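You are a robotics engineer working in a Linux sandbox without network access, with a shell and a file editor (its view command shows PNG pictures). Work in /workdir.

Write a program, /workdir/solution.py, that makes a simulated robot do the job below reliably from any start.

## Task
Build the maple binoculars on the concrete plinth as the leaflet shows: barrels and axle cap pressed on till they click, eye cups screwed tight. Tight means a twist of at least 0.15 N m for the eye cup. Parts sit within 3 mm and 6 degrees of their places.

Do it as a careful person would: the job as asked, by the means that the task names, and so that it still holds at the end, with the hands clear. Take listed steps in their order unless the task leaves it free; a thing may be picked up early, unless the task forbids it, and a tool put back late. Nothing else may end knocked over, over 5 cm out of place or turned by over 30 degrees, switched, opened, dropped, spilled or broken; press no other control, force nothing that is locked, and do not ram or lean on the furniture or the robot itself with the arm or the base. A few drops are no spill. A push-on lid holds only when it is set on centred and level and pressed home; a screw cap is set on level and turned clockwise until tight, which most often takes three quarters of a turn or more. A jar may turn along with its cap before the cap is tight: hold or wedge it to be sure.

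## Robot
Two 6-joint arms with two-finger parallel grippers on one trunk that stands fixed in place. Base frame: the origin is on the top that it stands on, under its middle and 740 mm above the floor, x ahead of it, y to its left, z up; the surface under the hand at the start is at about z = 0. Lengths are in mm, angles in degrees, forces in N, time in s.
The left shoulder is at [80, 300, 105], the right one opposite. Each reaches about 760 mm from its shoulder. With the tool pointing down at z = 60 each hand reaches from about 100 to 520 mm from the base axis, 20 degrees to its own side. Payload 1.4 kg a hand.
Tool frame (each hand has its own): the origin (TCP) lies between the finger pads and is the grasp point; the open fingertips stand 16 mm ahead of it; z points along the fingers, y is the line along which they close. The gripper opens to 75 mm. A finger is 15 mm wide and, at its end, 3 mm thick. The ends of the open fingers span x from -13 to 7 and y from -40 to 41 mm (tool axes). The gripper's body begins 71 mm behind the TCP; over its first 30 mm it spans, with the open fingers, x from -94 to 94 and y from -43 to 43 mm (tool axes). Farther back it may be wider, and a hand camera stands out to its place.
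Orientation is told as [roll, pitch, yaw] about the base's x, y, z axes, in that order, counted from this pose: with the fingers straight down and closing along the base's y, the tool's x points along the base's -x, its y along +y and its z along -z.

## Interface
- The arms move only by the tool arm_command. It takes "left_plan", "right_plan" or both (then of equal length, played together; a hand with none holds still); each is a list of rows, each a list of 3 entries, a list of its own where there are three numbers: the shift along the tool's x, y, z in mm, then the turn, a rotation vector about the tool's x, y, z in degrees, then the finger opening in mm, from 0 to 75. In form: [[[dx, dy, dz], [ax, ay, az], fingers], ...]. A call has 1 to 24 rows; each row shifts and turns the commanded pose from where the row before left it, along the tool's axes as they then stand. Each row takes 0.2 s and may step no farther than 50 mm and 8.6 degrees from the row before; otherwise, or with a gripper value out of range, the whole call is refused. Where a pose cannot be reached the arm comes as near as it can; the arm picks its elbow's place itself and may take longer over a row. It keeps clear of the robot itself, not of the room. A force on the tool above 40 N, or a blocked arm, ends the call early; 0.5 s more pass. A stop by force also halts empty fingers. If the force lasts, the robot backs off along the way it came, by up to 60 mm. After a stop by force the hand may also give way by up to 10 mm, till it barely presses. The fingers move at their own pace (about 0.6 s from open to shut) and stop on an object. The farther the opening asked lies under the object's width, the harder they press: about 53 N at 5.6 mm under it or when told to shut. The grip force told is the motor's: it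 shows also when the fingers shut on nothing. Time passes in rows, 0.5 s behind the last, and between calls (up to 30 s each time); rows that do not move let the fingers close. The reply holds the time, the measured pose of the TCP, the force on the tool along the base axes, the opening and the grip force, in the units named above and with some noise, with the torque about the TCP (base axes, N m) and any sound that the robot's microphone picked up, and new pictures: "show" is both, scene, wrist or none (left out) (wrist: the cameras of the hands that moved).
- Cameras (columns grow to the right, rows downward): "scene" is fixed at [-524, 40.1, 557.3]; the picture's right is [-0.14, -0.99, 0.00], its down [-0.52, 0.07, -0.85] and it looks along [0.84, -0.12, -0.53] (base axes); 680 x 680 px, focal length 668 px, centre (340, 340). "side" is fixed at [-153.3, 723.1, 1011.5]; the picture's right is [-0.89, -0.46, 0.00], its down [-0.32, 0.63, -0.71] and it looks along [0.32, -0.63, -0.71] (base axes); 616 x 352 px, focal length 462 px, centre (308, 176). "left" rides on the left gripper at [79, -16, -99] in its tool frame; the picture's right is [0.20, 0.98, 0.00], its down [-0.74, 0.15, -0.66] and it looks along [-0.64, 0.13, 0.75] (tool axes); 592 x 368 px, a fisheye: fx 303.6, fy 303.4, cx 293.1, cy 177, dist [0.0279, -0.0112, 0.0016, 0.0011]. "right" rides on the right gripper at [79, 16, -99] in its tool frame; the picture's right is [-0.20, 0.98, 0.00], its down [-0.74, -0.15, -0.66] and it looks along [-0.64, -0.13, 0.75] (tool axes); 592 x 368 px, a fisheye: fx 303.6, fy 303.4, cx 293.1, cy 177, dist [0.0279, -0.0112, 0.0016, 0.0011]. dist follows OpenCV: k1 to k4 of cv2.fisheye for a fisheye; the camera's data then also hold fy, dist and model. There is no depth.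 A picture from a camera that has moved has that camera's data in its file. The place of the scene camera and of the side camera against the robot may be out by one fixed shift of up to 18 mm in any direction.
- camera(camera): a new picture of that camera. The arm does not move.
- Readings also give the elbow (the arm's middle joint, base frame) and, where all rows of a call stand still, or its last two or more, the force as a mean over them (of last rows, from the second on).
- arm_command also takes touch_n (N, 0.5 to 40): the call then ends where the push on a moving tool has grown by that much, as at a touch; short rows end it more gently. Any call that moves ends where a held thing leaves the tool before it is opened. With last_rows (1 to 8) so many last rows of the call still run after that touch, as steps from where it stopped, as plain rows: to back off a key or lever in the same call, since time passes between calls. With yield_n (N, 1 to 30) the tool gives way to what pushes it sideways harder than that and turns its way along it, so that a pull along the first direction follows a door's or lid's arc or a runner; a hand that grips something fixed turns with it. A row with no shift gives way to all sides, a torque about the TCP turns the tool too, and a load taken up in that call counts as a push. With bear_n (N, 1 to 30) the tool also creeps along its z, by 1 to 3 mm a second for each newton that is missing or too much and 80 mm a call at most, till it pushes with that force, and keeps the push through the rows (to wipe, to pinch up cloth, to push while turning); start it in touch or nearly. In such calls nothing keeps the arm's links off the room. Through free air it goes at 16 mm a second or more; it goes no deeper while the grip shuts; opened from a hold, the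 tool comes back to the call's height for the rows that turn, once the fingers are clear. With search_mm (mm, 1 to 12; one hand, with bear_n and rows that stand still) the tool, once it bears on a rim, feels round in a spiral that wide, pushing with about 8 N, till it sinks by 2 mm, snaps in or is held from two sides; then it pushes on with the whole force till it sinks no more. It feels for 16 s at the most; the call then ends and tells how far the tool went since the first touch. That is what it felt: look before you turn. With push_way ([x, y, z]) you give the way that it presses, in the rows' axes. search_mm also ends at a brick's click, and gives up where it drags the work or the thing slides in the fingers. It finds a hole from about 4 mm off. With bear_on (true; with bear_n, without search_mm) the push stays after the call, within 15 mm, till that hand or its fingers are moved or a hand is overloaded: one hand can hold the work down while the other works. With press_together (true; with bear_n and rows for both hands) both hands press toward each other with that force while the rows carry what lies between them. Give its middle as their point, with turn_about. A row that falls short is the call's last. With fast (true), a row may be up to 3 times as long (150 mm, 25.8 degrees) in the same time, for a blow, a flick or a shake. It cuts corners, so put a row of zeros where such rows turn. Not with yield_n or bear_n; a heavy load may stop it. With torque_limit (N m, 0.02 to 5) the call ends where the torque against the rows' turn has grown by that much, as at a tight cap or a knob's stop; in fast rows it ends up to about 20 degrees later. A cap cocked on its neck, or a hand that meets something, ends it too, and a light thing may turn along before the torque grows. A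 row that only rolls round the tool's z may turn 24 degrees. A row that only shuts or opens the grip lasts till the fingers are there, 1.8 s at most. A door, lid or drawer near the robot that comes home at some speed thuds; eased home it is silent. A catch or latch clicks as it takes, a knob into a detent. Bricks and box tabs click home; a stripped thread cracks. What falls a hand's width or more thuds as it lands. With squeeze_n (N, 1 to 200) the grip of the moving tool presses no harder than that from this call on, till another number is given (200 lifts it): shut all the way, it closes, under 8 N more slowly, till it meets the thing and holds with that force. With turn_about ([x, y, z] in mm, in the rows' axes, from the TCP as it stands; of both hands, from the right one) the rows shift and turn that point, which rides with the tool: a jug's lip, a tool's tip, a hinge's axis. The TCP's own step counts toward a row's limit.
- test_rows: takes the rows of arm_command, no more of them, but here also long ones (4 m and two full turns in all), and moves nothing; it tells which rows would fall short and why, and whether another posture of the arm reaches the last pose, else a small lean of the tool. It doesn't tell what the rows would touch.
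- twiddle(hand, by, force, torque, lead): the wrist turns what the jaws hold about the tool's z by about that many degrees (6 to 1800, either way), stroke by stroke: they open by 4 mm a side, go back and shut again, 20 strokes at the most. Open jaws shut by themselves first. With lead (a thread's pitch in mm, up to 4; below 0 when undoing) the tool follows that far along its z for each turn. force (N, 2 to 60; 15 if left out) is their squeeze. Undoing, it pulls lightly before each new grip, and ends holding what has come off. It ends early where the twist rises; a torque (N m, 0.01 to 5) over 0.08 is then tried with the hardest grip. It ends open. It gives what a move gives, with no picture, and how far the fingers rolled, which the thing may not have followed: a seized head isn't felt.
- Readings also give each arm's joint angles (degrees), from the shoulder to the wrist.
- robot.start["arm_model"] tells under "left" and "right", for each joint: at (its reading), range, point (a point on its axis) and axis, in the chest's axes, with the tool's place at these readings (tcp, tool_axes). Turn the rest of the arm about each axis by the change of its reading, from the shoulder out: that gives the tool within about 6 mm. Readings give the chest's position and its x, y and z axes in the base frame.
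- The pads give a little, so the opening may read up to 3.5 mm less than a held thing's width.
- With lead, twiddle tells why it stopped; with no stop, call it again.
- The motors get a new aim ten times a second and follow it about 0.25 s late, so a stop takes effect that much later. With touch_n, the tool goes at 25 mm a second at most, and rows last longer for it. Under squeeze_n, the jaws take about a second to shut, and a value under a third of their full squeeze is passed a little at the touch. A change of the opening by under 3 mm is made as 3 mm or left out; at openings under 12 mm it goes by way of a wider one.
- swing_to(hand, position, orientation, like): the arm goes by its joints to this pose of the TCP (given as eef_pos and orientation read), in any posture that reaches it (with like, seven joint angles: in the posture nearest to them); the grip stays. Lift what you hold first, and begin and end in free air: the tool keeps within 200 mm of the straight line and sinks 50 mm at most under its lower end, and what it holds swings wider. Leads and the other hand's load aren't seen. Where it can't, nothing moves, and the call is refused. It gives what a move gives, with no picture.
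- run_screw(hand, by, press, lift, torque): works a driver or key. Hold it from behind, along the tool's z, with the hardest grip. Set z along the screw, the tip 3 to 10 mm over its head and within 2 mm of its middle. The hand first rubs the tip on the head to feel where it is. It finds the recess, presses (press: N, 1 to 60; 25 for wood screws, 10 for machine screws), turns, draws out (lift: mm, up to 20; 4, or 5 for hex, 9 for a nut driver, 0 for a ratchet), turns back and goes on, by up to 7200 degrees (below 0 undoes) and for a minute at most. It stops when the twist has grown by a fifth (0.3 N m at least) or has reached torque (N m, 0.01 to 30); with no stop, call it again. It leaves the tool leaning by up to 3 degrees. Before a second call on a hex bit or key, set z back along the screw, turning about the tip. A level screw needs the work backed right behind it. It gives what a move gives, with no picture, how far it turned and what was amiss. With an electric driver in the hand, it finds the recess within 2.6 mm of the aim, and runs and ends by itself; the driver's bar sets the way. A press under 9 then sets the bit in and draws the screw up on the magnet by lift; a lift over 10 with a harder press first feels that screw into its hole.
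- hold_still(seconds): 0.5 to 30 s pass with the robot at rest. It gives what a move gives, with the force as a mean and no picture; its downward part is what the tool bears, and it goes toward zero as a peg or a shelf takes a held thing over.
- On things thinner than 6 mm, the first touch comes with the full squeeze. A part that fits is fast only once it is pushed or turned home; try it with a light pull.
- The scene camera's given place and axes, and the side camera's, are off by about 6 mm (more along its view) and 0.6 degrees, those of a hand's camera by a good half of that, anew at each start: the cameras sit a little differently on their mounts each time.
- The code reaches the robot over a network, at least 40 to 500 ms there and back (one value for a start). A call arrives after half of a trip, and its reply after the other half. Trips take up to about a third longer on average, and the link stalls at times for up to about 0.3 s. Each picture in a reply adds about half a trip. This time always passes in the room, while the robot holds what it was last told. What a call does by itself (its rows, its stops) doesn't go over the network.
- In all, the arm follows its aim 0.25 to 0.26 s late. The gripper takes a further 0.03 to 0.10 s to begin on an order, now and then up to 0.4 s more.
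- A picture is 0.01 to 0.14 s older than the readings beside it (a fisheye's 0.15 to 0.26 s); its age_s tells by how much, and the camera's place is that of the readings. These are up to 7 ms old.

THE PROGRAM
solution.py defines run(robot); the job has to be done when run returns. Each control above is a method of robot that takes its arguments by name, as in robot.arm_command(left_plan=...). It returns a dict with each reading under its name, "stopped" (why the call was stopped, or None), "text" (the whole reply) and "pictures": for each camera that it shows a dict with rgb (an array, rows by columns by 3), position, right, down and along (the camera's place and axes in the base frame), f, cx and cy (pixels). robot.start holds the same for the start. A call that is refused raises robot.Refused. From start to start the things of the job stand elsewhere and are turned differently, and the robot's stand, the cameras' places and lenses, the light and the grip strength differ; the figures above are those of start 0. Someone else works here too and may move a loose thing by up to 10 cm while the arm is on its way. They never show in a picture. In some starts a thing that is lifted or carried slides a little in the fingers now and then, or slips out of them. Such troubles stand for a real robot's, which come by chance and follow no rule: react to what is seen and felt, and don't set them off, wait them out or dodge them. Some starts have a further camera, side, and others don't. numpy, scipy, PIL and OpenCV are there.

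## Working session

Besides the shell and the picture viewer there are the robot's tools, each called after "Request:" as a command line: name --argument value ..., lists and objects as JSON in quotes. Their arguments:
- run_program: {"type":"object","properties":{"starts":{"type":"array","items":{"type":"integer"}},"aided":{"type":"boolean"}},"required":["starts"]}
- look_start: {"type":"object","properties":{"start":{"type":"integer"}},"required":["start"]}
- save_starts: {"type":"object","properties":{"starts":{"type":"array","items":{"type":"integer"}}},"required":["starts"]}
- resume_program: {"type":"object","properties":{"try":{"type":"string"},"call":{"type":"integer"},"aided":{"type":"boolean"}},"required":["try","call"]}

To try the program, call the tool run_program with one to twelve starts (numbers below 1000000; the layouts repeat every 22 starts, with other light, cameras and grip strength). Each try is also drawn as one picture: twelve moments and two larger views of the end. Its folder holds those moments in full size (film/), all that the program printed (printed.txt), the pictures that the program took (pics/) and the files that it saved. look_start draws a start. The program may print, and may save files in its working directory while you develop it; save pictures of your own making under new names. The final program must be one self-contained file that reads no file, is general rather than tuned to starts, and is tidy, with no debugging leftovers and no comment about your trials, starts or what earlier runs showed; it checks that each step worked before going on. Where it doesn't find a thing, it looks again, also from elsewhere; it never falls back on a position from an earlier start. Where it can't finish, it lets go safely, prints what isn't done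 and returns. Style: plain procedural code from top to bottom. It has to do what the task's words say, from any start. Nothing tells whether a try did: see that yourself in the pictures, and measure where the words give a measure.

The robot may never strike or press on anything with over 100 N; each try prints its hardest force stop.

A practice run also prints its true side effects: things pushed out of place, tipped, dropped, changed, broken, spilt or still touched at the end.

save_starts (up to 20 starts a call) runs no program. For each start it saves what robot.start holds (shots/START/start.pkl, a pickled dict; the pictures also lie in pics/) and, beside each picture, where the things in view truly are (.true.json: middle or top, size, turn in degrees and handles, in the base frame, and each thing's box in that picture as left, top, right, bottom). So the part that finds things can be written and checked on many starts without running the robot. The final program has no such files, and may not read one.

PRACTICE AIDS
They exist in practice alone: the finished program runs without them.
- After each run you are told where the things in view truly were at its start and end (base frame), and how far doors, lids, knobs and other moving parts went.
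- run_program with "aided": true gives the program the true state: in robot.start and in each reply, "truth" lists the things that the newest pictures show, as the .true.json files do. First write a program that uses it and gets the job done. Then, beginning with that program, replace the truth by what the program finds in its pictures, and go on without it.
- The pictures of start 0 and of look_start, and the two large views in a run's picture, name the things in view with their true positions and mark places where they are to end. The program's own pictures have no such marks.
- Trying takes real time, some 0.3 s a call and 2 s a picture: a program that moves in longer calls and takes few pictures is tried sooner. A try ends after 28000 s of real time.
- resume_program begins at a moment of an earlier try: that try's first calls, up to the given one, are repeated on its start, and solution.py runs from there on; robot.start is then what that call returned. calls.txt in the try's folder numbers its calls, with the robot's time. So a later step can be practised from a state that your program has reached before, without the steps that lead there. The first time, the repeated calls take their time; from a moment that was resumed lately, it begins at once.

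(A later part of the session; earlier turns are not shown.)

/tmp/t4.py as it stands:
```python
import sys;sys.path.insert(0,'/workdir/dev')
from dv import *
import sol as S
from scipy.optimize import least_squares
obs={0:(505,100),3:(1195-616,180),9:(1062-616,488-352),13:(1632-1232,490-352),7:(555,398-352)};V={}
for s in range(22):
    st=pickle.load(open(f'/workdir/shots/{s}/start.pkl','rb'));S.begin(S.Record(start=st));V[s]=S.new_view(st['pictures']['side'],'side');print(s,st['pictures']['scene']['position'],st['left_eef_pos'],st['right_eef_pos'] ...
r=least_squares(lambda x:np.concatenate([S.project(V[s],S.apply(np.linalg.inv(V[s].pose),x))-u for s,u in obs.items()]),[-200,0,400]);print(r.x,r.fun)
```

```bash
cd /workdir; cat src/5_move.py; cat src/4_find.py
```

```text
# ---------------------------------------------------------------- keeping clear

BOARD_WIDTH, BOARD_LENGTH, BOARD_LEAN = 422, 303, 30
BOARD = shape("grey", [solid(0, BOARD_LENGTH + 4, 1, x=(0, 30), y=BOARD_WIDTH / 2)])
STAND = shape("grey", [solid(0, 60, 1, x=(40, 192), y=BOARD_WIDTH / 2), solid(60, 200, 1, x=(120, 192), y=BOARD_WIDTH / 2)])
POST = shape("grey", [solid(0, 40, 54), solid(40, 90, 44)])
POLE = shape("grey", [solid(0, 600, 30)])
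ARM_BASE = shape("grey", [solid(0, 6, 5, x=(-45, 45), y=100), solid(6, 150, 50)])
KEEP_OUT = [solid(0, 60, 55, y=72), solid(60, 85, 44, y=72), solid(85, 165, 68)]  # the robot goes no nearer to an arm's base
OWN_CIRCLE = 300  # no wall stands this near to an arm's base
TALLEST_PART = 78
ROOM = 14  # kept round the hand and what it carries on their way


def fixture(form, pose):
    return Record(form=form, pose=pose, holder=None, built=True)


def held_by(arm):
    return next((part for part in job.parts if part.holder is arm), None)


def arm_balls(arm, joints, opening, laden=True):
    """Centres, radii, and the number of those that go with the hand, for an array of postures."""
    poses = chain(true_base(arm), joints)
    hand = arm.balls[:, :4] + np.outer(arm.balls[:, 4], [0, opening / 2, 0, 0])
    part = held_by(arm)
    if part and laden:
        hand = np.vstack([hand, np.c_[apply(mount(arm) @ part.pose, part.form.balls[:, :3]), part.form.balls[:, 3]]])
    groups = [(6, hand)] + list(LINK_BALLS.items())
    return (np.concatenate([apply(poses[:, link], balls[:, :3]) for link, balls in groups], 1),
            np.concatenate([balls[:, 3] for _, balls in groups]), len(hand))


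def clearance(arm, joints, opening, ignore=(), laden=True):
    """For each posture, the least room between the arm and all else; 40 stands for plenty."""
    centres, radii, in_hand = arm_balls(arm, joints, opening, laden)
    room = np.minimum(centres[..., 2] - radii + np.where(radii < 6, 8, 0), 40)
    to_wall = (job.walls[:, 2] - centres[..., :2] @ job.walls[:, :2].T).min(-1)
    room = np.minimum(room, np.maximum(to_wall, OWN_CIRCLE - norm(centres[..., :2] - arm.base[:2, 3], axis=-1)) - radii)
    own = centres[:, :in_hand, None] - centres[:, None, in_hand:in_hand + len(LINK_BALLS[1]):2]
    room[:, :in_hand] = np.minimum(room[:, :in_hand], norm(own, axis=-1).min(-1) - radii[:in_hand] - 45)
    as_read = arm_balls(arm, joints - arm.error[ZERO], opening, False)
    bare = as_read[0][:, :as_read[2]] - arm.error[:3]
    allowed = np.min([distance_to(KEEP_OUT, bare - each.base[:3, 3]) for each in job.arms.values()]
                     + [distance_to(POST.layers, bare) - 8], 0)
    room[:, :as_read[2]] = np.minimum(room[:, :as_read[2]], allowed - radii[:as_read[2]])
    squares = (centres ** 2).sum(-1)
    for thing in job.parts + job.fixtures + job.leaflet + job.planned:
        if thing.holder or any(thing is other for other in ignore):
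            continue
        middle = apply(thing.pose, thing.form.middle)
        near = squares - 2 * centres @ middle + middle @ middle < (thing.form.size + radii + 30) ** 2
        if thing.form is ARM_BASE and norm(thing.pose[:3, 3] - arm.base[:3, 3]) < 1:
            near[:, in_hand:] = False
        if near.any():
            distance = distance_to(thing.form.layers, apply(inv(thing.pose), centres[near]))
            radius = radii[np.nonzero(near)[1]]
            room[near] = np.minimum(room[near], distance - radius - (0 if thing.built else np.minimum(radius / 2, 5)))
    other = other_arm(arm)
    far, far_radii, _ = arm_balls(other, other.rest[None], 75, False)
    far, far_radii, big = far[0, far_radii > 3], far_radii[far_radii > 3], radii > 3
    apart = np.sqrt(np.abs(squares[:, big, None] - 2 * centres[:, big] @ far.T + (far ** 2).sum(1))) - far_radii
    room[:, big] = np.minimum(room[:, big], apart.min(-1) - radii[big] - 40)
    return room.min(1)


def lowest(arm, joints):
    """For each posture, the height of the lowest point of the hand and what it carries."""
    centres, radii, in_hand = arm_balls(arm, joints, 75)
    return (centres[:, :in_hand, 2] - radii[:in_hand]).min(1)


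def other_arm(arm):
    return next(other for other in job.arms.values() if other is not arm)


STRIDE = np.array([3.5, 3.5, 3.5, 6, 6, 7.5])  # degrees of each joint for a row


def between(start, end, pace=1.0):
    """The postures from start (left out) to end, at most pace strides apart."""
    count = int(np.abs((end - start) / STRIDE).max() / pace) + 1
    return np.linspace(start, end, count + 1)[1:]


def route(arm, start, goal, opening):
    """Postures that lead from start to goal without touching anything, above the loose parts where the ends allow."""
    at_ends = clearance(arm, np.array([start, goal]), opening)
    floor = min(TALLEST_PART + 5, lowest(arm, np.array([start, goal])).min() - 5)

    def clear(a, b):
        for pace in (2, 0.35):
            path = between(a, b, pace)
            off_ends = [np.abs((path - end) / STRIDE).max(1) for end in (start, goal)]
            need = np.min([np.full(len(path), ROOM)] + [room - 2 + off for room, off in zip(at_ends, off_ends)], 0)
            if lowest(arm, path).min() < floor or (clearance(arm, path, opening) < need).any():
                return False
        return True

    if clear(start, goal):
        return [goal]
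    leaving, arriving = [], []
    for scatter in (1, 2, 4, 7):
        share = job.random.uniform(-0.1, 1.1, (150, 1)).clip(0, 1)
        stops = start + share * (goal - start) + scatter * (
            job.random.normal(size=(150, 6)) * [3, 5, 5, 6, 5, 8] + [0, -5, 0, 0, 0, 0])
        stops = stops[(slack(arm, stops) > 4) & (lowest(arm, stops) > floor)]
        stops = stops[clearance(arm, stops, opening) > ROOM + 5] if len(stops) else stops
        for stop in sorted(stops, key=lambda s: norm((s - start) / STRIDE) + norm((s - goal) / STRIDE))[:25]:
            from_start, to_goal = clear(start, stop), clear(stop, goal)
            if from_start and to_goal:
                return [stop, goal]
            leaving += [stop] * from_start
            arriving += [stop] * to_goal
        pairs = sorted(itertools.product(leaving, arriving), key=lambda pair: norm((pair[0] - pair[1]) / STRIDE))
        for first, second in pairs[:25]:
            if clear(first, second):
                return [first, second, goal]
    raise Trouble(f"the {arm.name} arm finds no free way")


# ---------------------------------------------------------------- moving

# A command has to lead a joint: by its friction, by more of that for each N m of load, and by its sag for each N m.
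RUB, DRAG, SAG = range(3)
LEAD_MEAN = np.array([[0.6, 0.5, 0.5, 1.25, 1.15, 0.9], [0, 0.14, 0.14, 0, 0, 0], [0, -0.04, -0.04, -0.15, 0, 0]])
LEAD_SPREAD = np.array([[0.1, 0.1, 0.1, 0.2, 0.2, 0.15], [0, 0.02, 0.02, 0, 0, 0], [0, 0.02, 0.02, 0.15, 0.15, 0]])

# A joint cannot be led by less than a few tenths of a degree. A short pulse beyond KICK moves it by smaller steps.
KICK = np.array([0.95, 1.0, 1.0, 1.7, 1.6, 1.2])
KICK_YIELD = 0.45  # degrees of movement for each degree of pulse
KICK_SCATTER = np.array([0.5, 0.5, 0.5, 0.25, 0.17, 0.17])  # as a share of the step
JOINTS = np.arange(6)
DRIFT_ROWS = 30  # after so many rows their sum may no longer be the commanded pose


def take_readings(reply):
    """Follows the joint readings, less the give of the links. Pictures set them more finely."""
    for arm in job.arms.values():
        arm.angles = list(reply[arm.name + "_joint angles"])
        angles = np.delete(arm.angles, 2) - [0, 0, 0, 0, 90, 0]
        angles[[0, 4, 5]] *= -np.sign(arm.base[1, 3])
        arm.strain = np.zeros(6) if arm.aim is None else arm.aim - angles
        arm.read = arm.read + (angles - GIVE * arm.strain) - arm.told
        arm.told, arm.width = angles - GIVE * arm.strain, reply[arm.name + "_gripper_width"]
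    job.heard += str(reply.get("heard") or "")
    return reply


def anchor(arm):
    """Rows count from the commanded pose, which is unknown after a stop and drifts on long ways. This sets it anew."""
    aim = rest_aim(arm, posture(arm))
    pose = chain(arm.base, aim)[6]
    level = pose @ DOWN
    angles = [np.arctan2(level[2, 1], level[2, 2]), -np.arcsin(level[2, 0]), np.arctan2(level[1, 0], level[0, 0])]
    try:
        reply = job.robot.swing_to(hand=arm.name, position=pose[:3, 3].tolist(),
                                   orientation=(np.array(angles) / DEG).tolist(), like=arm.angles)
    except job.robot.Refused:
        if arm.aim is None:
            arm.aim, arm.sent, arm.rows = aim, pose, DRIFT_ROWS + 1
        return
    arm.aim, arm.sent, arm.rows = aim, pose, 0
    take_readings(reply)


def command(arm, aims, opening=None, **options):
    """Plays commanded joint angles as rows, then sets a new opening. Where it ends early, arm.aim is None.

    The rows are rounded as the robot rounds them, so that their sum stays its commanded pose.
    """
    if arm.aim is None:
        anchor(arm)
    aims, rows = list(np.clip(aims, LOWEST + 0.2, HIGHEST - 0.2)), []
    for start, end in zip([arm.aim] + aims, aims):
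        step = gap(arm.sent, chain(arm.base, end)[6])
        count = int(max(norm(step[:3]) / 44, norm(step[3:]) / 8)) + 1
        for pose in chain(arm.base, np.linspace(start, end, count + 1)[1:])[:, 6]:
            step = inv(arm.sent) @ pose
            rows.append([step[:3, 3].round(1).tolist(), rotvec(step).round(2).tolist(), arm.opening])
            arm.sent = arm.sent @ nudge(np.eye(4), np.ravel(rows[-1][:2]))
    if opening is not None:
        arm.opening = float(np.clip(opening, 0, 75))
        rows.append([[0, 0, 0], [0, 0, 0], arm.opening])
    arm.rows += len(rows)
    for first in range(0, len(rows), 24):
        arm.aim = None
        reply = job.robot.arm_command(**{arm.name + "_plan": rows[first:first + 24]}, **options)
        if reply["stopped"] or any("out of reach" in key for key in reply):
            break
        arm.aim = aims[-1]
    return take_readings(reply)


def rest_aim(arm, joints):
    """The command under which the joints stand unstrained in this true posture."""
    return joints - joint_error(arm, joints - arm.error[ZERO]) + arm.lead[SAG] * loads(joints)


def friction(arm, joints):
    """How far a command has to lead each joint to keep it moving."""
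    return arm.lead[RUB] + arm.lead[DRAG] * np.abs(loads(joints))


def leading(arm, path):
    """The commands that lead the joints through true postures, and the way that each joint went last."""
    before, way, aims = posture(arm), np.zeros(6), []
    for point in path:
        moving = np.abs(point - before) > 0.02
        way, before = np.where(moving, np.sign(point - before), way), np.where(moving, point, before)
        aims.append(rest_aim(arm, before) + way * friction(arm, before))
    return aims, way


def drive(arm, path, **options):
    """Moves through true postures and eases off at the end."""
    aims, way = leading(arm, path)
    command(arm, aims + aims[-1:] * 2 + [rest_aim(arm, path[-1])], **options)
    return way


def learn_lead(arm, way, miss):
    """A Kalman update of the arm's leads, from how far the joints that went this way have fallen short."""
    load = loads(arm.read)
    rates = np.hstack([np.diag(way), np.diag(way * np.abs(load)), np.diag(np.abs(way) * load)])
    doubt = arm.lead_doubt + np.diag(LEAD_SPREAD.ravel() ** 2) / 200
    gain = doubt @ rates.T @ inv(rates @ doubt @ rates.T + 0.3 ** 2 * np.eye(6))
    arm.lead += (gain @ np.clip(miss, -0.8, 0.8)).reshape(3, 6)
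    arm.lead_doubt = doubt - gain @ rates @ doubt


def free_move(arm, path):
    """A move that meets nothing, and so shows how far the joints lag."""
    if arm.rows > DRIFT_ROWS:
        anchor(arm)
    start = posture(arm)
    way = drive(arm, path)
    if arm.aim is None:
        raise Trouble(f"the {arm.name} arm was stopped on its way")
    learn_lead(arm, way * (way * (path[-1] - start) > 1), path[-1] - posture(arm))


def travel(arm, goal):
    path, start = [], posture(arm)
    for stop in route(arm, start, goal, max(arm.width, 0 if held_by(arm) else arm.opening)):
        ease = np.linspace(0, 1, int(1.3 * len(between(start, stop))) + 2)[1:, None]
        path += list(start + (stop - start) * (1 - np.cos(np.pi * ease)) / 2)
        start = stop
    free_move(arm, path)


def glide(arm, joints, point, goal, pace):
    """Postures, pace mm apart, that take a point of the hand (a pose in the tool's axes) straight to a goal.

    Where a joint is at its limit, the hand leans instead.
    """
    base, weights, path = true_base(arm), np.array([1, 1, 1, 0.7, 0.7, 0.7]), []
    low, high = LOWEST + 1.7 + arm.error[ZERO], HIGHEST - 1.7 + arm.error[ZERO]
    start = chain(base, joints)[6] @ point
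    step = gap(start, goal)
    for share in np.linspace(0, 1, int(max(norm(step[:3]), 2 * norm(step[3:])) / pace) + 2)[1:]:
        for _ in range(4):
            poses = chain(base, joints)
            now = poses[6] @ point
            miss = gap(now, nudge(start, share * step)) * weights
            rates = jacobian(poses, now[:3, 3]) * weights[:, None]
            for _ in range(2):
                change = np.linalg.solve(rates.T @ rates + 0.05 * np.eye(6), rates.T @ miss)
                rates = rates * ~(((joints >= high) & (change > 0)) | ((joints <= low) & (change < 0)))
            joints = np.clip(joints + np.clip(change, -5, 5), low, high)
        path.append(joints)


def inch(arm, change):
    """A small step of some joints."""
    read, start, way = arm.read, posture(arm), np.sign(change)
    end = rest_aim(arm, start + change)
    if np.abs(change).max() > 0.8:
        drive(arm, [start + change * (np.abs(change) > 0.4)])
        return
    rows = (way > 0).astype(int), JOINTS
    pulse = way * (arm.kick[rows] + arm.lead[DRAG] * np.abs(loads(start))) + change / KICK_YIELD
    command(arm, [rest_aim(arm, start) + pulse, end, end])
    arm.read = np.where((way == 0) & (np.abs(arm.read - read) < 0.15), read, arm.read)
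    short = np.clip(way * (start + change - posture(arm)), -0.3, 0.3)
    arm.kick[rows] = np.clip(arm.kick[rows] + 0.4 * short / KICK_YIELD, KICK - 0.6, KICK + 0.6)


JOINT_SETS = grid(*[(0, 1)] * 6)[1:]


def amend(arm, now, goal, weights):
    """Inches a pose that goes with the hand towards its goal, by the set of joints that promises most."""
    if arm.rows > DRIFT_ROWS:
        anchor(arm)
    miss = weights @ gap(now, goal)
    rates = weights @ jacobian(chain(true_base(arm), posture(arm)), now[:3, 3])
    used = rates * JOINT_SETS[:, None]
    changes = np.linalg.solve(used.transpose(0, 2, 1) @ used + 0.1 * np.eye(6), (miss @ used)[..., None])[..., 0]
    scatter = (0.06 * JOINT_SETS + KICK_SCATTER * np.minimum(np.abs(changes), 0.6)) * norm(rates, axis=0)
    beyond = slack(arm, posture(arm) + changes) < min(1.7, slack(arm, posture(arm)) - 0.01)
    caution = 0.7 if norm(miss) < 2.5 else 0.2
    inch(arm, changes[np.argmin(norm(miss - changes @ rates.T, axis=1) ** 2 + caution * norm(scatter, axis=1) ** 2 + 100 * beyond)])


def settle(arm, point, goal, weights, tries=10):
    """Inches a point of the hand (a pose in the tool's axes) to its goal. Gives the weighted miss that is left."""
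    for attempt in range(tries + 1):
        now = tool_pose(arm) @ point
        miss = norm(weights @ gap(now, goal))
        if miss < 1 + 0.025 * attempt ** 2 or attempt == tries:
            return miss
        amend(arm, now, goal, weights)


def relax(arm):
    command(arm, [rest_aim(arm, posture(arm))] * 2)


def set_fingers(arm, opening):
    command(arm, [rest_aim(arm, posture(arm))], opening)


def look(arm, searching=False):
    """Takes a picture with the hand's camera. It corrects the known parts' poses and, when searching, the list of parts."""
    view = new_view(job.robot.camera(camera=arm.name)["pictures"][arm.name], arm.name)
    arm.read = view.read
    if searching:
        read_view(view)
    else:
        absorb(view)
    return view


# ---------------------------------------------------------------- finding parts

def named(name):
    return [part for part in job.parts if part.name == name]


def lacking():
    return [name for name in SHAPES if len(named(name)) < (2 if name in PAIRED else 1)]


def add_part(name, pose):
    number = min(set(range(MOST_PARTS)) - {part.number for part in job.parts})
    part = Record(name=name, form=SHAPES[name], pose=pose, number=number, holder=None, built=False,
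                  slot=slice(2 * ERRORS + 6 * number, 2 * ERRORS + 6 * number + 6))
    job.parts.append(part)
    level = 0.15 if slant(pose) < 1 else 1.0
    reset_doubt(part, [40, 40, level, level, level, 10])
    return part


def known(part):
    return any(other is part for other in job.parts)


def forget(part):
    if known(part):
        job.parts[:] = [other for other in job.parts if other is not part]
        set_doubt(part.slot, np.zeros(6))


def rests(name):
    """The poses in which a part is looked for, each with the period of its turn about the vertical."""
    form = SHAPES[name]
    found = [(np.eye(4), form.period)]
    if form.lying and (name == "barrel" or name in job.dropped):
        found.append((shift(z=form.lying[1]) @ turn(1, form.lying[0]), 360))
    return found


def guesses(view, blob, name, blind):
    """The poses of a kind of part that cover a patch of colour best, each with its overlap."""
    form = SHAPES[name]
    rows, columns = np.nonzero(blob)
    centre, to_camera, found = np.array([columns.mean(), rows.mean()]), inv(view.pose), []
    for rest, period in rests(name):
        middle = apply(rest, np.vstack(form.body)).mean(0)
        aim = on_level(view, centre, middle[2])
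        if norm(aim - view.pose[:3, 3]) > 30 * form.size:
            continue
        for yaw in range(0, max(period, 1), 12):
            pose = shift(*aim[:2]) @ turn(2, yaw) @ shift(*-middle[:2]) @ rest
            mask = silhouette(view, form.body, to_camera @ pose)
            moments = cv2.moments(mask & ~blind, True)
            if not 0.5 < moments["m00"] / len(rows) < 2:
                continue
            pose[:3, 3] += aim - on_level(view, np.array([moments["m10"], moments["m01"]]) / moments["m00"], middle[2])
            mask = silhouette(view, form.body, to_camera @ pose)
            whole, mask = cv2.countNonZero(mask), mask & ~blind
            if cv2.countNonZero(mask) > 0.6 * whole:
                found.append((cv2.countNonZero(mask & blob) / cv2.countNonZero(mask | blob), name, pose))
    return sorted(found, key=lambda guess: -guess[0])[:3]


def band_round(mask):
    return cv2.dilate(mask, np.ones((13, 13))) > cv2.dilate(mask, np.ones((7, 7)))


def table_round(view, mask, blind):
    """The share of bare table in a band round a mask."""
    around = band_round(mask) & (blind == 0)
    return np.mean(view.colours[around] == COLOUR_INDEX["table"]) if around.any() else 0


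WARM = ("maple", "walnut", "red")


def warm_colour(view, blob):
    """Tells the warm colours apart by a whole patch, since glare makes single pixels look alike."""
    table = view.tone[band_round(blob) & (view.colours == COLOUR_INDEX["table"])]
    light = np.log(view.tone[blob > 0] / np.median(table, 0))
    red, green = np.percentile([light[:, 0] - light[:, 1], light[:, 1]], 75, axis=1)
    return "red" if red > 0.78 else "walnut" if red - 0.3 * green > 0.43 else "maple"


def identify(view, patch, blind, wanted):
    """The wanted part that a patch of colour plainly shows, with its pose and fit; or None."""
    kinds = [name for name, form in SHAPES.items() if form.colour == patch.colour]
    if patch.area < 60 or not set(kinds) & set(wanted):
        return None
    found = [guess for name in kinds for guess in guesses(view, patch.blob, name, blind) if guess[0] > 0.6]
    if not any(name in wanted for _, name, _ in found):
        return None
    scored = []
    for overlap, name, pose in found:
        part = add_part(name, pose)
        fit = try_part(view, part, farthest=3)
        forget(part)
        if fit and fit.share > 0.55:
            scored.append(Record(score=overlap + fit.share, name=name, pose=pose, fit=fit))
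    best = max(scored, key=lambda entry: entry.score - 0.1 * lies(entry.pose), default=None)
    if not best or best.score < max([1.35] + [entry.score + 0.12 for entry in scored if entry.name != best.name]):
        return None
    on_table = table_round(view, silhouette(view, SHAPES[best.name].body, best.fit.pose), blind) > 0.55
    plain = patch.whole > 0.93 or len(kinds) == 1 or best.fit.length > 150 and best.fit.share > 0.8
    return best if on_table and plain and best.name in wanted else None


def patches(view, wanted):
    """The patches of colour that stand alone on the table and may be wanted parts, and where nothing can be told."""
    blind = view.hand.copy()
    for thing in job.parts + job.leaflet:
        if in_picture(view, thing):
            blind |= cv2.dilate(silhouette(view, thing.form.hulls, seen_pose(view, thing)), np.ones((5, 5)))
    beside_blind, found = cv2.dilate(blind, np.ones((3, 3))), []
    for colours in sorted({WARM if SHAPES[name].colour in WARM else (SHAPES[name].colour,) for name in wanted}):
        mask = np.isin(view.colours, [COLOUR_INDEX[colour] for colour in colours]).astype(np.uint8) & ~blind
        mask = cv2.morphologyEx(mask, cv2.MORPH_OPEN, np.ones((3, 3)))
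        for contour in cv2.findContours(mask, cv2.RETR_EXTERNAL, cv2.CHAIN_APPROX_NONE)[0]:
            rim, blob = contour[:, 0], cv2.drawContours(np.zeros_like(blind), [contour], 0, 1, -1)
            if within(view, rim, 1).mean() > 0.6 and table_round(view, blob, blind) > 0.4:
                found.append(Record(area=cv2.countNonZero(blob), blob=blob, pixel=rim.mean(0),
                                    colour=warm_colour(view, blob) if colours is WARM else colours[0],
                                    whole=np.mean(within(view, rim, 1) & (sample(beside_blind, rim) == 0))))
    return sorted(found, key=lambda patch: -patch.area), blind


def reconsider(view, part, share):
    """Forgets a part that fits badly if it is plainly gone, or if its patch plainly shows something else."""
    pose, doubt = seen_pose(view, part), job.doubt.copy()
    near = norm(pose[:3, 3]) < 20 * part.form.size
    gone = job.surveyed and near and part.number not in view.seen and colour_share(view, part, pose, "table") > 0.6
    forget(part)
    if gone:
        return
    mask = silhouette(view, part.form.body, pose)
    found, blind = patches(view, [part.name])
    patch = next((patch for patch in found if (mask & patch.blob).sum() > 0.2 * patch.area), None)
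    guess = patch and identify(view, patch, blind, SHAPES)
    if not guess or guess.fit.share < share + 0.15:
        job.parts.append(part)
        job.doubt = doubt
    elif guess.name in lacking():
        use_fit(view, add_part(guess.name, guess.pose), guess.fit)


def read_view(view):
    """Learns all that a hand's picture shows of the known parts, and adds the lacking ones that it shows."""
    for part, share in absorb(view):
        reconsider(view, part, share)
    if lacking():
        found, blind = patches(view, lacking())
        for patch in found:
            guess = identify(view, patch, blind, lacking())
            if guess:
                use_fit(view, add_part(guess.name, guess.pose), guess.fit)
```

```bash
cd /workdir; cat dev/hooks.py; cat dev/t1.py dev/t4.py; cat build.py; cat dev/ed.py; cat dev/dv.py
```

```text
"""Development hooks: wraps functions of the solution's namespace for logging. Not part of the final program."""
import sys,pickle,time,json,os,traceback;sys.path.insert(0,'/workdir/dev')
from dv import *
import types,builtins
class Budget(Exception): pass
class NS:
    def __init__(s,g): s.__dict__=g
def out(*a): print(*a,file=open('log.txt','a'))
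class Proxy:
    def __init__(s,robot): s._r=robot;s.start=robot.start;s.n=0;s.pics=0;s.clock=robot.start.get('clock',0);s.last=robot.start;s.rgb=None;s.notes=[];s.truth=None
    def __getattr__(s,name):
        f=getattr(s._r,name)
        if name=='Refused': return f
        def call(**kw):
            s.n+=1
            try: r=f(**kw)
            except Exception as e: out('   #%d %s REFUSED %s'%(s.n,name,e));s.notes.append('#%d refused %s'%(s.n,str(e)[:80]));raise
            pickle.dump((s.n,name,kw,{k:v for k,v in r.items() if k!='pictures'}),open('log.pkl','ab'))
            if 'clock' in r: s.clock=r['clock'];s.last=r
            if name=='camera': s.pics+=1;s.pic=list(r['pictures'].values())[0];s.rgb=s.pic['rgb'];s.truth=r.get('truth')
            ex=[l for l in r['text'].split('\n') if l and not l.startswith(('left_','right_','clock','chest','right joints','left joints','picture','Picture','truth','stops so far'))]
            if name not in('camera',) and (ex or r['stopped']):
                t='#%d %s %s'%(s.n,r['stopped'] or '',' | '.join(ex)[:300]);out('   !!',t)
                if ('leant' in t or r['stopped']) and 'torque grew' not in t: s.notes.append(t[:70])
            return r
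        return call
SKIP=('robot','mishaps')
def install(g,robot,save=True,trace=()):
    S=NS(g);P=Proxy(robot);t0=time.time();H=types.SimpleNamespace(S=S,P=P,tag='',looks=0,verbose=True,out=out,depth=0)
    def say(*a): out('[%d]'%P.n+' '*H.depth,*a)
    H.say=say
    def snap(name):
        d={k:v for k,v in vars(S.job).items() if k not in SKIP}
        forms={id(v):k for k,v in list(S.SHAPES.items())+[(k,v) for k,v in g.items() if isinstance(v,types.SimpleNamespace) and hasattr(v,'layers')]}
        class Pk(pickle.Pickler):
            def persistent_id(s,o): return forms.get(id(o))
        os.makedirs('st',exist_ok=True);Pk(open(f'st/{P.n:04d}_{name}.pkl','wb')).dump((P.n,d))
    H.snap=snap
    def load(path):
        class Un(pickle.Unpickler):
            def persistent_load(s,k): return S.SHAPES.get(k) or g[k]
        n,d=Un(open(glob.glob('/workdir/runs/'+path+'*')[0],'rb')).load();vars(S.job).clear();vars(S.job).update(d);S.job.robot=P;P.n=n;S.job.mishaps=(S.Trouble,P.Refused,ValueError,IndexError,TypeError)
        for t in S.job.fixtures+S.job.leaflet: t.built=True
        for t in S.job.steps: vars(t).setdefault('meant',None)
        for k,v in dict(tried=[],last_grip=np.eye(4),last_place=None,planned=[],heard='').items(): vars(S.job).setdefault(k,v)
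        for a in S.job.arms.values():
            a.balls=S.hand_balls(a.mount[:3,3]);vars(a).setdefault('rows',99);vars(a.view).setdefault('doubted',{})
            if hasattr(a,'lead') and len(a.lead)==4: a.aim=None;del a.lead
            if not hasattr(a,'lead'): a.lead=S.LEAD_MEAN.copy();a.lead_doubt=np.diag(S.LEAD_SPREAD.ravel()**2);a.sent=None if a.aim is None else S.chain(a.base,a.aim)[6];a.kick=np.array([S.KICK,S.KICK])
    H.load=load
    def resume():
        def miss(p):
            run,name=p.split('/st/');r=[x[3] for x in log(run) if x[0]<=int(name[:4]) and 'right_joint angles' in x[3]][-1]
            return sum(np.abs(np.subtract(r[k],robot.start[k])).sum() for k in('right_joint angles','left_joint angles'))
        p=min(open('/workdir/dev/resume.txt').read().split(),key=miss);out('resumed',p,miss(p));load(p);S.take_readings(robot.start)
    H.resume=resume
    look=g['look']
    def look2(arm,*a,**k):
        H.looks+=1
        if P.n>H.max_calls: raise Budget('dev calls')
        if save:
            pre=dict(arm=arm.name,strain=arm.strain,width=arm.width,errors={n:a_.error.copy() for n,a_ in S.job.arms.items()},doubt=S.job.doubt.astype(np.float32),call=P.n+1,
                     parts=[{**vars(p),'form':None,'holder':p.holder and p.holder.name} for p in S.job.parts],mounts={n:a_.mount for n,a_ in S.job.arms.items()})
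        h=S.held_by(arm);hp=h and h.pose
        v=look(arm,*a,**k)
        if save:
            os.makedirs('ov',exist_ok=True);pre['pic']={k:x for k,x in P.pic.items() if k!='rgb'};pre['png']=cv2.imencode('.png',P.rgb)[1];pre['truth']=P.truth
            pickle.dump(pre,open('ov/%04d.pkl'%P.n,'wb'))
            im=overlay(S,v,P.rgb,1.5);cv2.putText(im,'%d %s %s'%(P.n,arm.name,H.tag),(3,14),0,.5,(0,255,255));cv2.imwrite('ov/%04d.jpg'%P.n,im,[1,90])
        t=''
        if h:
            M=np.kron(np.eye(2),S.mount(arm)[:3,:3]);t='HELD lost'
            if h.number in v.seen: t='HELD %d%% step %s'%(100*v.seen[h.number].share,M@v.seen[h.number].step)+(' SLID' if S.norm(S.gap(hp,h.pose))>1e-9 else '')
        if H.verbose: say('look',arm.name[0],len(S.job.parts),t,' '.join('%s%d:%.0f'%(q.name.split()[-1][:3],q.number,100*v.seen[q.number].share) for q in S.job.parts if q.number in v.seen and (q.built or q.number==0 or S.norm(v.seen[q.number].pose[:3,3])<200)))
        return v
    g['look']=look2
    def parts():
        for q in sorted(S.job.parts,key=lambda q:q.name): w=S.world_pose(q);out('   ',q.number,q.name,w[:3,3],'slant %.1f'%S.slant(w),'yaw %.0f'%S.heading(w[:,2 if S.slant(w)>45 else 0]),'built'*q.built)
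    H.parts=parts
    def wrap(name,before=None,after=None,snapshot=False):
        if name not in g: return
        f=g[name]
        def w(*a,**k):
            if snapshot: snap(name)
            if before: say(name,before(*a,**k))
            H.depth+=1
            try: r=f(*a,**k)
            finally: H.depth-=1
            if after: say(name,'->',after(r,*a,**k))
            return r
        g[name]=w
    H.wrap=wrap
    def rel(arm):
        p=S.held_by(arm);st=getattr(H,'step',None)
        if not p or not st: return ''
        pl,d=S.seat(st);e=S.gap(pl,S.world_pose(p));w=S.world_pose(p);A=cam_axes(arm,pl)
        return 'al/ac %s over-top %.1f over-seat %.1f tilt %s yaw %.1f F %s w %.1f'%(A@e[:2],e[2]-d,e[2],A@w[:2,2]/S.DEG,S.off_seat(p,st)[3],P.last[arm.name+'_force'],arm.width)
    def cam_axes(arm,pl):
        u=S.unit((pl-S.tool_pose(arm)@S.mount(arm))[:2,3]);return np.array([u,[-u[1],u[0]]])
    H.rel=rel
    def st(arm,step,*a,**k): H.step=step;H.tag=step.name;return step.name
    def pk(grip):
        arm,part=grip.arm,grip.part;H.tag='pick '+part.name;H.step=None;T=part.pose@grip.tool
        return '%s %s%d at %s slant %.0f w %.0f cost %.1f tilt %.0f q %s -> %s slant %.0f q %s'%(arm.name,part.name,part.number,part.pose[:2,3].round(),S.slant(part.pose),grip.width,grip.cost,-np.arcsin(T[2,0])/S.DEG,S.solve(S.true_base(arm),T).round(),grip.goal[:3,3].round(),S.slant(grip.goal),S.solve(S.true_base(arm),grip.goal@grip.tool).round())
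    wrap('pick',pk,lambda r,grip:'width %.1f in hand off plan %s'%(grip.arm.width,S.gap(S.inv(grip.tool),S.in_hand(grip.part))),True)
    wrap('move_nearer',lambda step,part:part.name,lambda r,step,part:'%s %s slant %.1f'%(r,part.pose[:3,3],S.slant(part.pose)),True)
    wrap('carry_out',lambda step:'=== %d %s cpu %.0f real %.0f'%(step.number,step.name,time.process_time(),time.time()-t0),lambda r,step:'PLACED %s %s slant %.1f'%(step.name,S.off_seat(step.part,step),S.slant(step.part.pose)) if r else '',True)
    wrap('push_along',lambda p:'%s %s'%(p.part.name,p.part.pose[:2,3]),lambda r,p:'F %s'%P.last[S.job.working.name+'_force'],True)
    H.push=lambda r:r and '%s cost %.0f tip %s track %s q %s tilt %.0f'%(r.arm.name,r.cost,((r.part.pose@r.tool@[.7,0,16,1])[:3]-r.part.pose[:3,3]).round(),r.track[:2].round(),S.solve(S.true_base(r.arm),r.part.pose@r.tool).round(),180-S.slant(r.part.pose@r.tool));wrap('best_push',None,lambda r,part:H.push(r));wrap('level_out',None,lambda r,arm,goal:rel(arm))
    wrap('best_move',None,lambda r,step,part:r and 'cost %.1f onward %.1f'%(r.cost,r.onward_cost))
    f_anchor=g['anchor']
    def anchor(arm):
        q=arm.told.copy();st=arm.strain.copy();f_anchor(arm)
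        if S.norm(arm.told-q)>.35: say('anchor moved',arm.told-q,'strain',st,'->',arm.strain)
    g['anchor']=anchor
    wrap('label_sign',None,lambda r,v:'%.1f'%r)
    wrap('screw_tight',lambda p:'',None,True);wrap('best_stroke',None,lambda r,p:'%s tilt %d yaws %s cost %.1f'%(r.arm.name,r.tilt,r.yaws[[0,-1]],r.cost))
    wrap('turn_through',None,lambda r,arm,p:'%s Tz %s w %.1f grip %s z %.2f'%(r,[x for n,x in H.tz if n>=P.n-H.since(arm)],arm.width,P.last[arm.name+'_grip_force'],[S.off_seat(s.part,s)[2] for s in S.job.steps if s.part][-1]))
    H.tz=[];f_cmd=g['command'];H.t0=0
    def command(arm,aims,*a,**k):
        if 'torque_limit' in k: H.tz=[]
        r=f_cmd(arm,aims,*a,**k);H.tz.append((P.n,r[arm.name+'_wrist_torque'][2]));return r
    g['command']=command;H.since=lambda arm:999
    wrap('find_on_guides',None,lambda r,arm,step,part:'%.2f %s'%(r,S.off_seat(part,step)));wrap('finish',lambda:'')
    wrap('search',lambda *a,**k:str(S.lacking()));wrap('set_aside',lambda a:'',None,True);wrap('survey',None,lambda r:(H.parts(),'')[1])
    H.budget=10;H.max_calls=2000
    def print2(*a):
        say('PRINT',*a);builtins.print(P.n,*a)
        if isinstance(sys.exc_info()[1],(ValueError,IndexError,TypeError)): out(traceback.format_exc())
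        if 'Trying again' in str(a[0]):
            H.budget-=1
            if H.budget==0: raise Budget('dev budget')
    g['print']=print2
    wrap('put_on',st,None,True)
    wrap('engage',st,lambda r,arm,*a,**k:rel(arm),True)
    wrap('line_up',None,lambda r,arm,step,spin,o:'PECK want %s got %s yaw %.2f %.2f'%(*[cam_axes(arm,S.seat(step)[0])@S.seat(step)[0][:2,:2]@x[:2] for x in(o,r)],o[3],r[3]))
    for n in('dip','slide_home','press_home'): wrap(n,None,lambda r,arm,*a,**k:rel(arm)+' %s'%(r or ''))
    f_settle=g['settle']
    def settle(arm,point,goal,weights,*a,**k):
        n=P.n;m0=S.gap(S.tool_pose(arm)@point,goal);r=f_settle(arm,point,goal,weights,*a,**k)
        say('settle %d steps'%(P.n-n),m0,'->',S.gap(S.tool_pose(arm)@point,goal),'%.1f'%r);return r
    g['settle']=settle
    f_inch=g['inch']
    def inch(arm,change,*a,**k):
        q=arm.read.copy();kk=arm.kick.copy();r=f_inch(arm,change,*a,**k)
        pickle.dump((P.n,H.tag,q,kk,change,arm.read-q,arm.lead.copy()),open('inch.pkl','ab'));return r
    g['inch']=inch
    f_amend=g['amend']
    def amend(arm,now,goal,weights):
        q=arm.read.copy();f_amend(arm,now,goal,weights)
        if H.verbose>1: say('  amend',S.gap(now,goal),'%.1f'%S.norm(weights@S.gap(now,goal)),'dq',arm.read-q)
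    g['amend']=amend;H.step=None
    def finish():
        builtins.print('calls',P.n,'looks',H.looks,'real %.0f cpu %.0f'%(time.time()-t0,time.process_time()),P.notes[:4])
    H.finish=finish
    return H
_run=run
def run(robot):
    import sys,time;sys.path.insert(0,'/workdir/dev');import hooks
    H=hooks.install(globals(),robot)
    try: _run(H.P)
    except hooks.Budget as e: print(e)
    except Exception: hooks.out(hooks.traceback.format_exc());print(hooks.traceback.format_exc()[-160:])
    H.snap('end');H.finish()
def run(robot):
    import sys,time,json,glob;sys.path.insert(0,'/workdir/dev');import hooks
    H=hooks.install(globals(),robot);H.resume()
    try:
        for step in job.steps:
            if not step.done: persist(carry_out,step)
        if 'finish' in globals(): finish()
    except hooks.Budget as e: print(e)
    except Exception: hooks.out(hooks.traceback.format_exc());print(hooks.traceback.format_exc()[-160:])
    H.snap('end');H.finish()
#!/usr/bin/env python3
# usage: build.py [devtail.py]  -> solution.py (and dev/sol.py without the tail)
import glob,sys
src=''.join(open(f).read() for f in sorted(glob.glob('/workdir/src/[0-9]*.py')))
open('/workdir/dev/sol.py','w').write(src)
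if len(sys.argv)>1:
    if sys.argv[1]=='final': open('/workdir/solution.py','w').write(src)
    else: open('/workdir/solution.py','w').write(src+''.join('\n\n'+open(f).read() for f in sys.argv[1:]))
print(len(src.split('\n')),'lines')
import os
def path(f): return '/workdir/'+f if os.path.exists('/workdir/'+f) else '/workdir/src/'+f+'.py'
def sub(f,a,b,n=1):
    f=path(f);s=open(f).read();assert a in s,(f,a);open(f,'w').write(s.replace(a,b) if n==0 else s.replace(a,b,n))
def cut(f,a,b,new):
    f=path(f);s=open(f).read();i=s.index(a);j=s.index(b,i+1) if b else len(s);open(f,'w').write(s[:i]+new+s[j:])
import sys,pickle,time,json,glob;sys.path.insert(0,'/workdir/dev')
import numpy as np,cv2
from sheet import sheet,bright
np.set_printoptions(precision=2,suppress=True,linewidth=200)
def overlay(S,view,rgb,sc=1.5,crop=None,parts=None):
    im=cv2.resize(bright(rgb[...,::-1]),None,fx=sc,fy=sc,interpolation=cv2.INTER_CUBIC)
    for p in (parts or S.job.parts):
        if p.holder not in (None,view.arm) or not S.in_picture(view,p): continue
        A=S.seen_pose(view,p);P,_=S.visible_edges(view,p,A)
        for u in (S.project(view,S.apply(A,P))+.5)*sc-.5:
            im[min(int(u[1]+.5),im.shape[0]-1),min(int(u[0]+.5),im.shape[1]-1)]=(0,255,255) if p.number in view.seen else (255,0,255)
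    for c in cv2.findContours(view.hand,cv2.RETR_LIST,cv2.CHAIN_APPROX_SIMPLE)[0]: cv2.polylines(im,[(c*sc).astype(np.int32)],True,(255,128,0))
    if crop: im=im[int(crop[1]*sc):int(crop[3]*sc),int(crop[0]*sc):int(crop[2]*sc)]
    return np.ascontiguousarray(im[::-1,::-1])
PAL=np.array([(60,140,60),(150,150,150),(200,230,230),(110,190,240),(30,60,130),(0,0,255),(255,80,0),(0,220,255),(160,120,60),(0,0,0)],np.uint8)
def cmap(view): return np.ascontiguousarray(PAL[view.colours][::-1,::-1])
def things(s):
    th={}
    for f in sorted(glob.glob(f'/workdir/shots/{s%22}/pics/*.true.json')):
        for t in json.load(open(f))['things']: th[(t['name'],tuple(t['centre']))]=t
    return list(th.values())
def log(run):
    out=[];f=open(f'/workdir/runs/{run}/log.pkl','rb')
    try:
        while True: out.append(pickle.load(f))
    except EOFError: return out
def recs(f):
    out=[];f=open(f,'rb')
    try:
        while True: out.append(pickle.load(f))
    except EOFError: return out
def show(run,nums,cols=2,crop=None,sc=1,name='a'):
    ims=[]
    for n in nums:
        im=cv2.imread(f'/workdir/runs/{run}/ov/{n:04d}.jpg')
        if crop: im=im[crop[1]:crop[3],crop[0]:crop[2]].copy();cv2.putText(im,str(n),(3,14),0,.5,(0,255,255))
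        ims.append(cv2.resize(im,None,fx=sc,fy=sc,interpolation=cv2.INTER_CUBIC))
    sheet(ims,cols,f'/workdir/v/{name}.png')
```

```bash
cd /workdir/runs; for s in 29 38 26 41; do echo == $s; grep -n "PRINT" 038_start$s/log.txt; done; grep -v "stops so far" 038_start29/log.txt | awk '/=== 6 bridge/{f=1} f{print} /=== 7 /{exit}' | cut -c1-210 | head -120
```

```text
== 29
260:[372] PRINT Trying again: the bridge sticks on its way down.
291:[434] PRINT Trying again: the bridge sticks on its way down.
710:[1104]  PRINT The binoculars are built.
== 38
256:[368] PRINT Trying again: the bridge sticks on its way down.
701:[1104]  PRINT The binoculars are built.
== 26
97:[135] PRINT Trying again: the lens hood is not where it was.
273:[380] PRINT Trying again: the bridge sticks on its way down.
689:[1034]  PRINT The binoculars are built.
== 41
254:[358] PRINT Trying again: the bridge sticks on its way down.
678:[1052]  PRINT The binoculars are built.
[317] carry_out === 6 bridge cpu 31 real 736
[317]  pick left bridge10 at [462. 318.] slant 0 w 42 cost 4.6 tilt 25 q [ 6. 34. 85. 58. 25. 81.] -> [392. 168. 100.] slant 0 q [-23.   9.  97.  50.  -6. -13.]
[320]   look l 18  hoo5:79 bar13:97 bar0:99 hoo8:74
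[322]   look l 18  bri10:98 bar0:100 hoo8:66
[331]   settle 8 steps [-2.26 -0.97 -2.37  0.17  0.27 -0.02] -> [-0.65 -0.48 -0.3   0.22 -0.61  0.38] 0.9
[333]   look l 18  bri10:97 bar0:97 hoo8:73
[334]  pick -> width 40.2 in hand off plan [ 0.74 -0.81  0.48 -0.51  0.14  0.1 ]
[334]  put_on bridge
[337]   look l 18 HELD 94% step [ 0.16 -0.   -0.06 -0.03  0.12 -0.01] bri10:95 bar13:60
[339]   look l 18 HELD 94% step [0.09 0.01 0.07 0.02 0.08 0.06] bri10:95 bar13:87
[340]    settle 0 steps [ 0.42 -0.19  0.76 -0.17 -0.19  0.  ] -> [ 0.42 -0.19  0.76 -0.17 -0.19  0.  ] 0.6
[340]   level_out -> al/ac [-0.42  0.2 ] over-top 3.7 over-seat 28.1 tilt [ 0.19 -0.17] yaw -0.0 F [0.7, -0.3, -0.9] w 40.2
[340]   engage bridge
[341]     look l 18 HELD 96% step [0.06 0.01 0.05 0.01 0.03 0.06] bri10:96 bar13:88 bar0:94
[344]     settle 3 steps [ 0.59 -0.26 -0.1  -0.5  -0.82 -0.35] -> [-0.54 -0.65  0.1  -0.56 -0.6  -0.06] 2.7
[345]     look l 18 HELD 97% step [ 0.1  -0.    0.02  0.02  0.08  0.07] bri10:97 bar13:82 bar0:90
[347]     settle 2 steps [-0.79 -0.48 -0.55 -0.62 -0.52 -0.09] -> [-0.32 -0.48 -0.43 -0.25 -0.77 -0.1 ] 1.9
[348]     look l 18 HELD 94% step [ 0.13 -0.05 -0.06  0.06  0.12  0.04] bri10:94 bar13:78 bar0:88
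[350]     settle 2 steps [-0.07  0.89 -0.67 -0.17 -0.67  0.38] -> [ 0.07  0.13 -0.59 -0.32 -0.7  -0.01] 0.6
[351]     look l 18 HELD 94% step [0.1  0.01 0.02 0.01 0.11 0.05] bri10:94 bar13:96 bar0:91
[353]     settle 2 steps [-0.16  0.27 -1.08 -0.31 -0.68 -0.17] -> [-0.34  0.14  1.52 -0.55 -1.05  0.01] 1.3
[354]     look l 18 HELD 96% step [ 0.09 -0.    0.03  0.04  0.09  0.05] bri10:96 bar13:79 bar0:83
[356]     settle 2 steps [-0.42  0.1   1.13 -0.57 -0.98 -0.04] -> [ 0.52 -0.28  0.03 -0.57 -0.98 -0.04] 1.9
[357]     look l 18 HELD 97% step [ 0.1  -0.01  0.02  0.06  0.07  0.06] bri10:97 bar13:76 bar0:94
[360]     settle 3 steps [ 0.38 -0.07  0.5  -0.62 -1.01 -0.1 ] -> [-0.37 -0.61  0.4  -0.53 -0.92 -0.34] 2.5
[361]     look l 18 HELD 95% step [0.09 0.01 0.03 0.01 0.08 0.05] bri10:96 bar13:87 bar0:94
[361]    line_up -> PECK want [ 0.35 -0.05] got [ 0.28 -0.21] yaw -0.04 0.14
[362]    dip -> al/ac [ 0.57 -1.12] over-top -3.5 over-seat 21.0 tilt [ 1.33 -0.7 ] yaw 0.0 F [0.8, -0.2, 0.6] w 40.2 
[362]   engage -> al/ac [ 0.57 -1.12] over-top -3.5 over-seat 21.0 tilt [ 1.33 -0.7 ] yaw 0.0 F [0.8, -0.2, 0.6] w 40.2
[372] PRINT Trying again: the bridge sticks on its way down.
[375] look l 18 HELD 96% step [ 0.2  -0.01 -0.14  0.03  0.63  0.06] bri10:96 bar13:52
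[375] set_aside 
[378]  look l 18 HELD 90% step [ 0.08  0.08 -0.11 -0.1   0.5   0.07] bri10:91
[381]  look l 18 HELD 92% step [ 0.13  0.03 -0.08 -0.05  0.52  0.12] bri10:92
[386]  look l 18  
[386] carry_out === 6 bridge cpu 33 real 901
[386]  pick left bridge10 at [ 75. 629.] slant 0 w 42 cost 4.0 tilt 25 q [ 80.   6. 124.  30. -16. -36.] -> [392. 168.  99.] slant 0 q [-23.  10.  98.  49.  -6. -13.]
[389]   look l 18  
[391]   look l 18  bri10:94
[399]   settle 7 steps [ 0.82  0.89 -2.45 -0.16 -0.21  0.09] -> [-0.22  0.15 -0.91 -0.73  0.12  0.36] 1.2
[401]   look l 18  bri10:92
[402]  pick -> width 40.2 in hand off plan [-0.23 -0.79  0.66 -0.45  0.68 -0.13]
[402]  put_on bridge
[405]   look l 18 HELD 95% step [ 0.04 -0.05 -0.06  0.14  0.08 -0.03] bri10:96 bar13:75
[408]   look l 18 HELD 97% step [ 0.01 -0.06 -0.03  0.17  0.07 -0.  ] bri10:98 bar13:70 bar0:79
[409]    settle 0 steps [-0.86 -0.16  1.15 -0.02  0.1  -0.18] -> [-0.86 -0.16  1.15 -0.02  0.1  -0.18] 0.8
[409]   level_out -> al/ac [0.86 0.16] over-top 3.4 over-seat 27.8 tilt [-0.1  -0.02] yaw 0.2 F [1.3, 0.1, 0.0] w 40.2
[409]   engage bridge
[410]     look l 18 HELD 95% step [ 0.01 -0.04 -0.03  0.17  0.07  0.  ] bri10:96 bar13:69 bar0:82
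[412]     settle 2 steps [-0.75  0.32  1.52 -0.28 -0.74  0.09] -> [ 0.72 -0.18 -0.02 -0.24 -0.76 -0.01] 2.4
[413]     look l 18 HELD 97% step [ 0.01 -0.04 -0.03  0.17  0.07  0.01] bri10:97 bar13:75 bar0:85
[415]     settle 2 steps [ 0.62 -0.24 -0.01 -0.25 -0.74  0.08] -> [ 1.04 -0.41  0.11 -0.29 -0.83  0.08] 3.6
[416]     look l 18 HELD 98% step [ 0.   -0.04 -0.    0.18  0.06  0.01] bri10:98 bar13:79 bar0:94
[418]     settle 2 steps [ 0.45 -0.13 -0.08 -0.26 -0.73  0.15] -> [-0.45  0.24 -0.34 -0.18 -0.53  0.15] 1.8
[419]     look l 18 HELD 96% step [ 0.01 -0.04 -0.03  0.14  0.05  0.01] bri10:96 bar13:74 bar0:92
[422]     settle 3 steps [-0.32  0.2  -0.42 -0.15 -0.52  0.18] -> [-0.3   0.19 -0.41 -0.15 -0.53  0.18] 1.3
[423]     look l 18 HELD 97% step [ 0.02 -0.04 -0.06  0.16  0.07  0.02] bri10:97 bar13:82 bar0:85
[423]    line_up -> PECK want [0.06 0.07] got [-0.01 -0.04] yaw 0.05 -0.14
[424]    dip -> al/ac [-0.09  0.44] over-top -3.9 over-seat 20.4 tilt [ 1.35 -0.61] yaw -0.1 F [1.9, -1.6, 1.5] w 40.2 
[424]   engage -> al/ac [-0.09  0.44] over-top -3.9 over-seat 20.4 tilt [ 1.35 -0.61] yaw -0.1 F [1.9, -1.6, 1.5] w 40.2
[434] PRINT Trying again: the bridge sticks on its way down.
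[437] look l 18 HELD 94% step [ 0.08 -0.03 -0.1   0.12  0.43  0.05] bri10:94 bar13:91
[437] set_aside 
[440]  look l 18 HELD 93% step [ 0.01 -0.03 -0.22  0.24  0.34 -0.03] bri10:93
[443]  look l 18 HELD 93% step [ 0.01  0.04 -0.03 -0.05  0.34  0.15] bri10:93
[447]  look l 18  
[447] carry_out === 6 bridge cpu 35 real 1057
[447]  pick left bridge10 at [ 74. 627.] slant 0 w 7 cost 8.2 tilt 25 q [ 85.   0. 123.  33.   4.  10.] -> [392. 169. 100.] slant 0 q [-18.  12.  87.  61.  14.  32.]
[450]   look l 18  
[452]   look l 18  bri10:96
[457]   settle 4 steps [ 0.4   0.81 -1.45 -0.38  0.06 -0.01] -> [ 0.33  0.53  0.48 -0.24  0.42  0.55] 0.9
[459]   look l 18  bri10:96
[460]  pick -> width 6.6 in hand off plan [-0.   -0.58 -0.43 -0.43  0.51 -0.62]
[460]  put_on bridge
[463]   look l 18 HELD 90% step [-0.03 -0.24 -0.02  0.16 -0.11 -0.17] hoo5:58 bri10:91 bar13:83
[466]   look l 18 HELD 90% step [-0.04 -0.25  0.03  0.17 -0.09 -0.19] bri10:91 bar13:92
[469]    settle 2 steps [-1.24  0.49  1.01 -0.2  -0.1  -0.03] -> [-0.08 -0.77  1.2  -0.21 -0.41 -0.2 ] 1.0
[469]   level_out -> al/ac [-0.49  0.6 ] over-top 3.3 over-seat 27.6 tilt [0.44 0.14] yaw 0.2 F [-1.7, 0.2, -2.1] w 6.6
[469]   engage bridge
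[470]     look l 18 HELD 89% step [-0.03 -0.23  0.02  0.14 -0.08 -0.22] hoo5:71 bri10:90 bar13:92
[472]     settle 2 steps [ 0.41  0.23  1.37 -0.42 -1.22  0.02] -> [ 0.07 -0.06  0.72 -0.5  -0.96  0.42] 1.3
[473]     look l 18 HELD 90% step [-0.03 -0.24 -0.01  0.08 -0.01 -0.18] bri10:90 bar13:93
[475]     settle 2 steps [-0.17 -0.22  0.55 -0.44 -0.92  0.49] -> [ 0.2   0.06  0.55 -0.33 -1.06  0.11] 0.9
[476]     look l 18 HELD 89% step [-0.04 -0.23 -0.    0.11 -0.03 -0.2 ] bri10:89 bar13:94
[476]    line_up -> PECK want [-0.06 -0.13] got [-0.22 -0.34] yaw 0.01 -0.03
[477]    dip -> al/ac [-0.35 -0.34] over-top -2.4 over-seat 21.9 tilt [1.48 0.79] yaw 0.1 F [-4.3, 0.9, -3.0] w 6.6 
[478]    dip -> al/ac [-0.04 -1.2 ] over-top -3.3 over-seat 21.0 tilt [1.74 0.9 ] yaw -0.1 F [-1.4, 0.2, -0.3] w 6.6 
[478]   engage -> al/ac [-0.04 -1.2 ] over-top -3.3 over-seat 21.0 tilt [1.74 0.9 ] yaw -0.1 F [-1.4, 0.2, -0.3] w 6.6
[479]   slide_home -> al/ac [-0.31 -0.85] over-top -23.2 over-seat 1.1 tilt [-0.13 -0.14] yaw -0.3 F [-0.7, 0.6, 1.4] w 6.6 
[483]    look l 18  bri10:95 bar13:92
[483]   find_on_guides -> 0.95 [0.08 0.36 1.12 0.04]
[483] carry_out -> PLACED bridge [0.08 0.36 1.12 0.04] slant 0.2
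[483] carry_out === 7 prism housing cpu 36 real 1141
```

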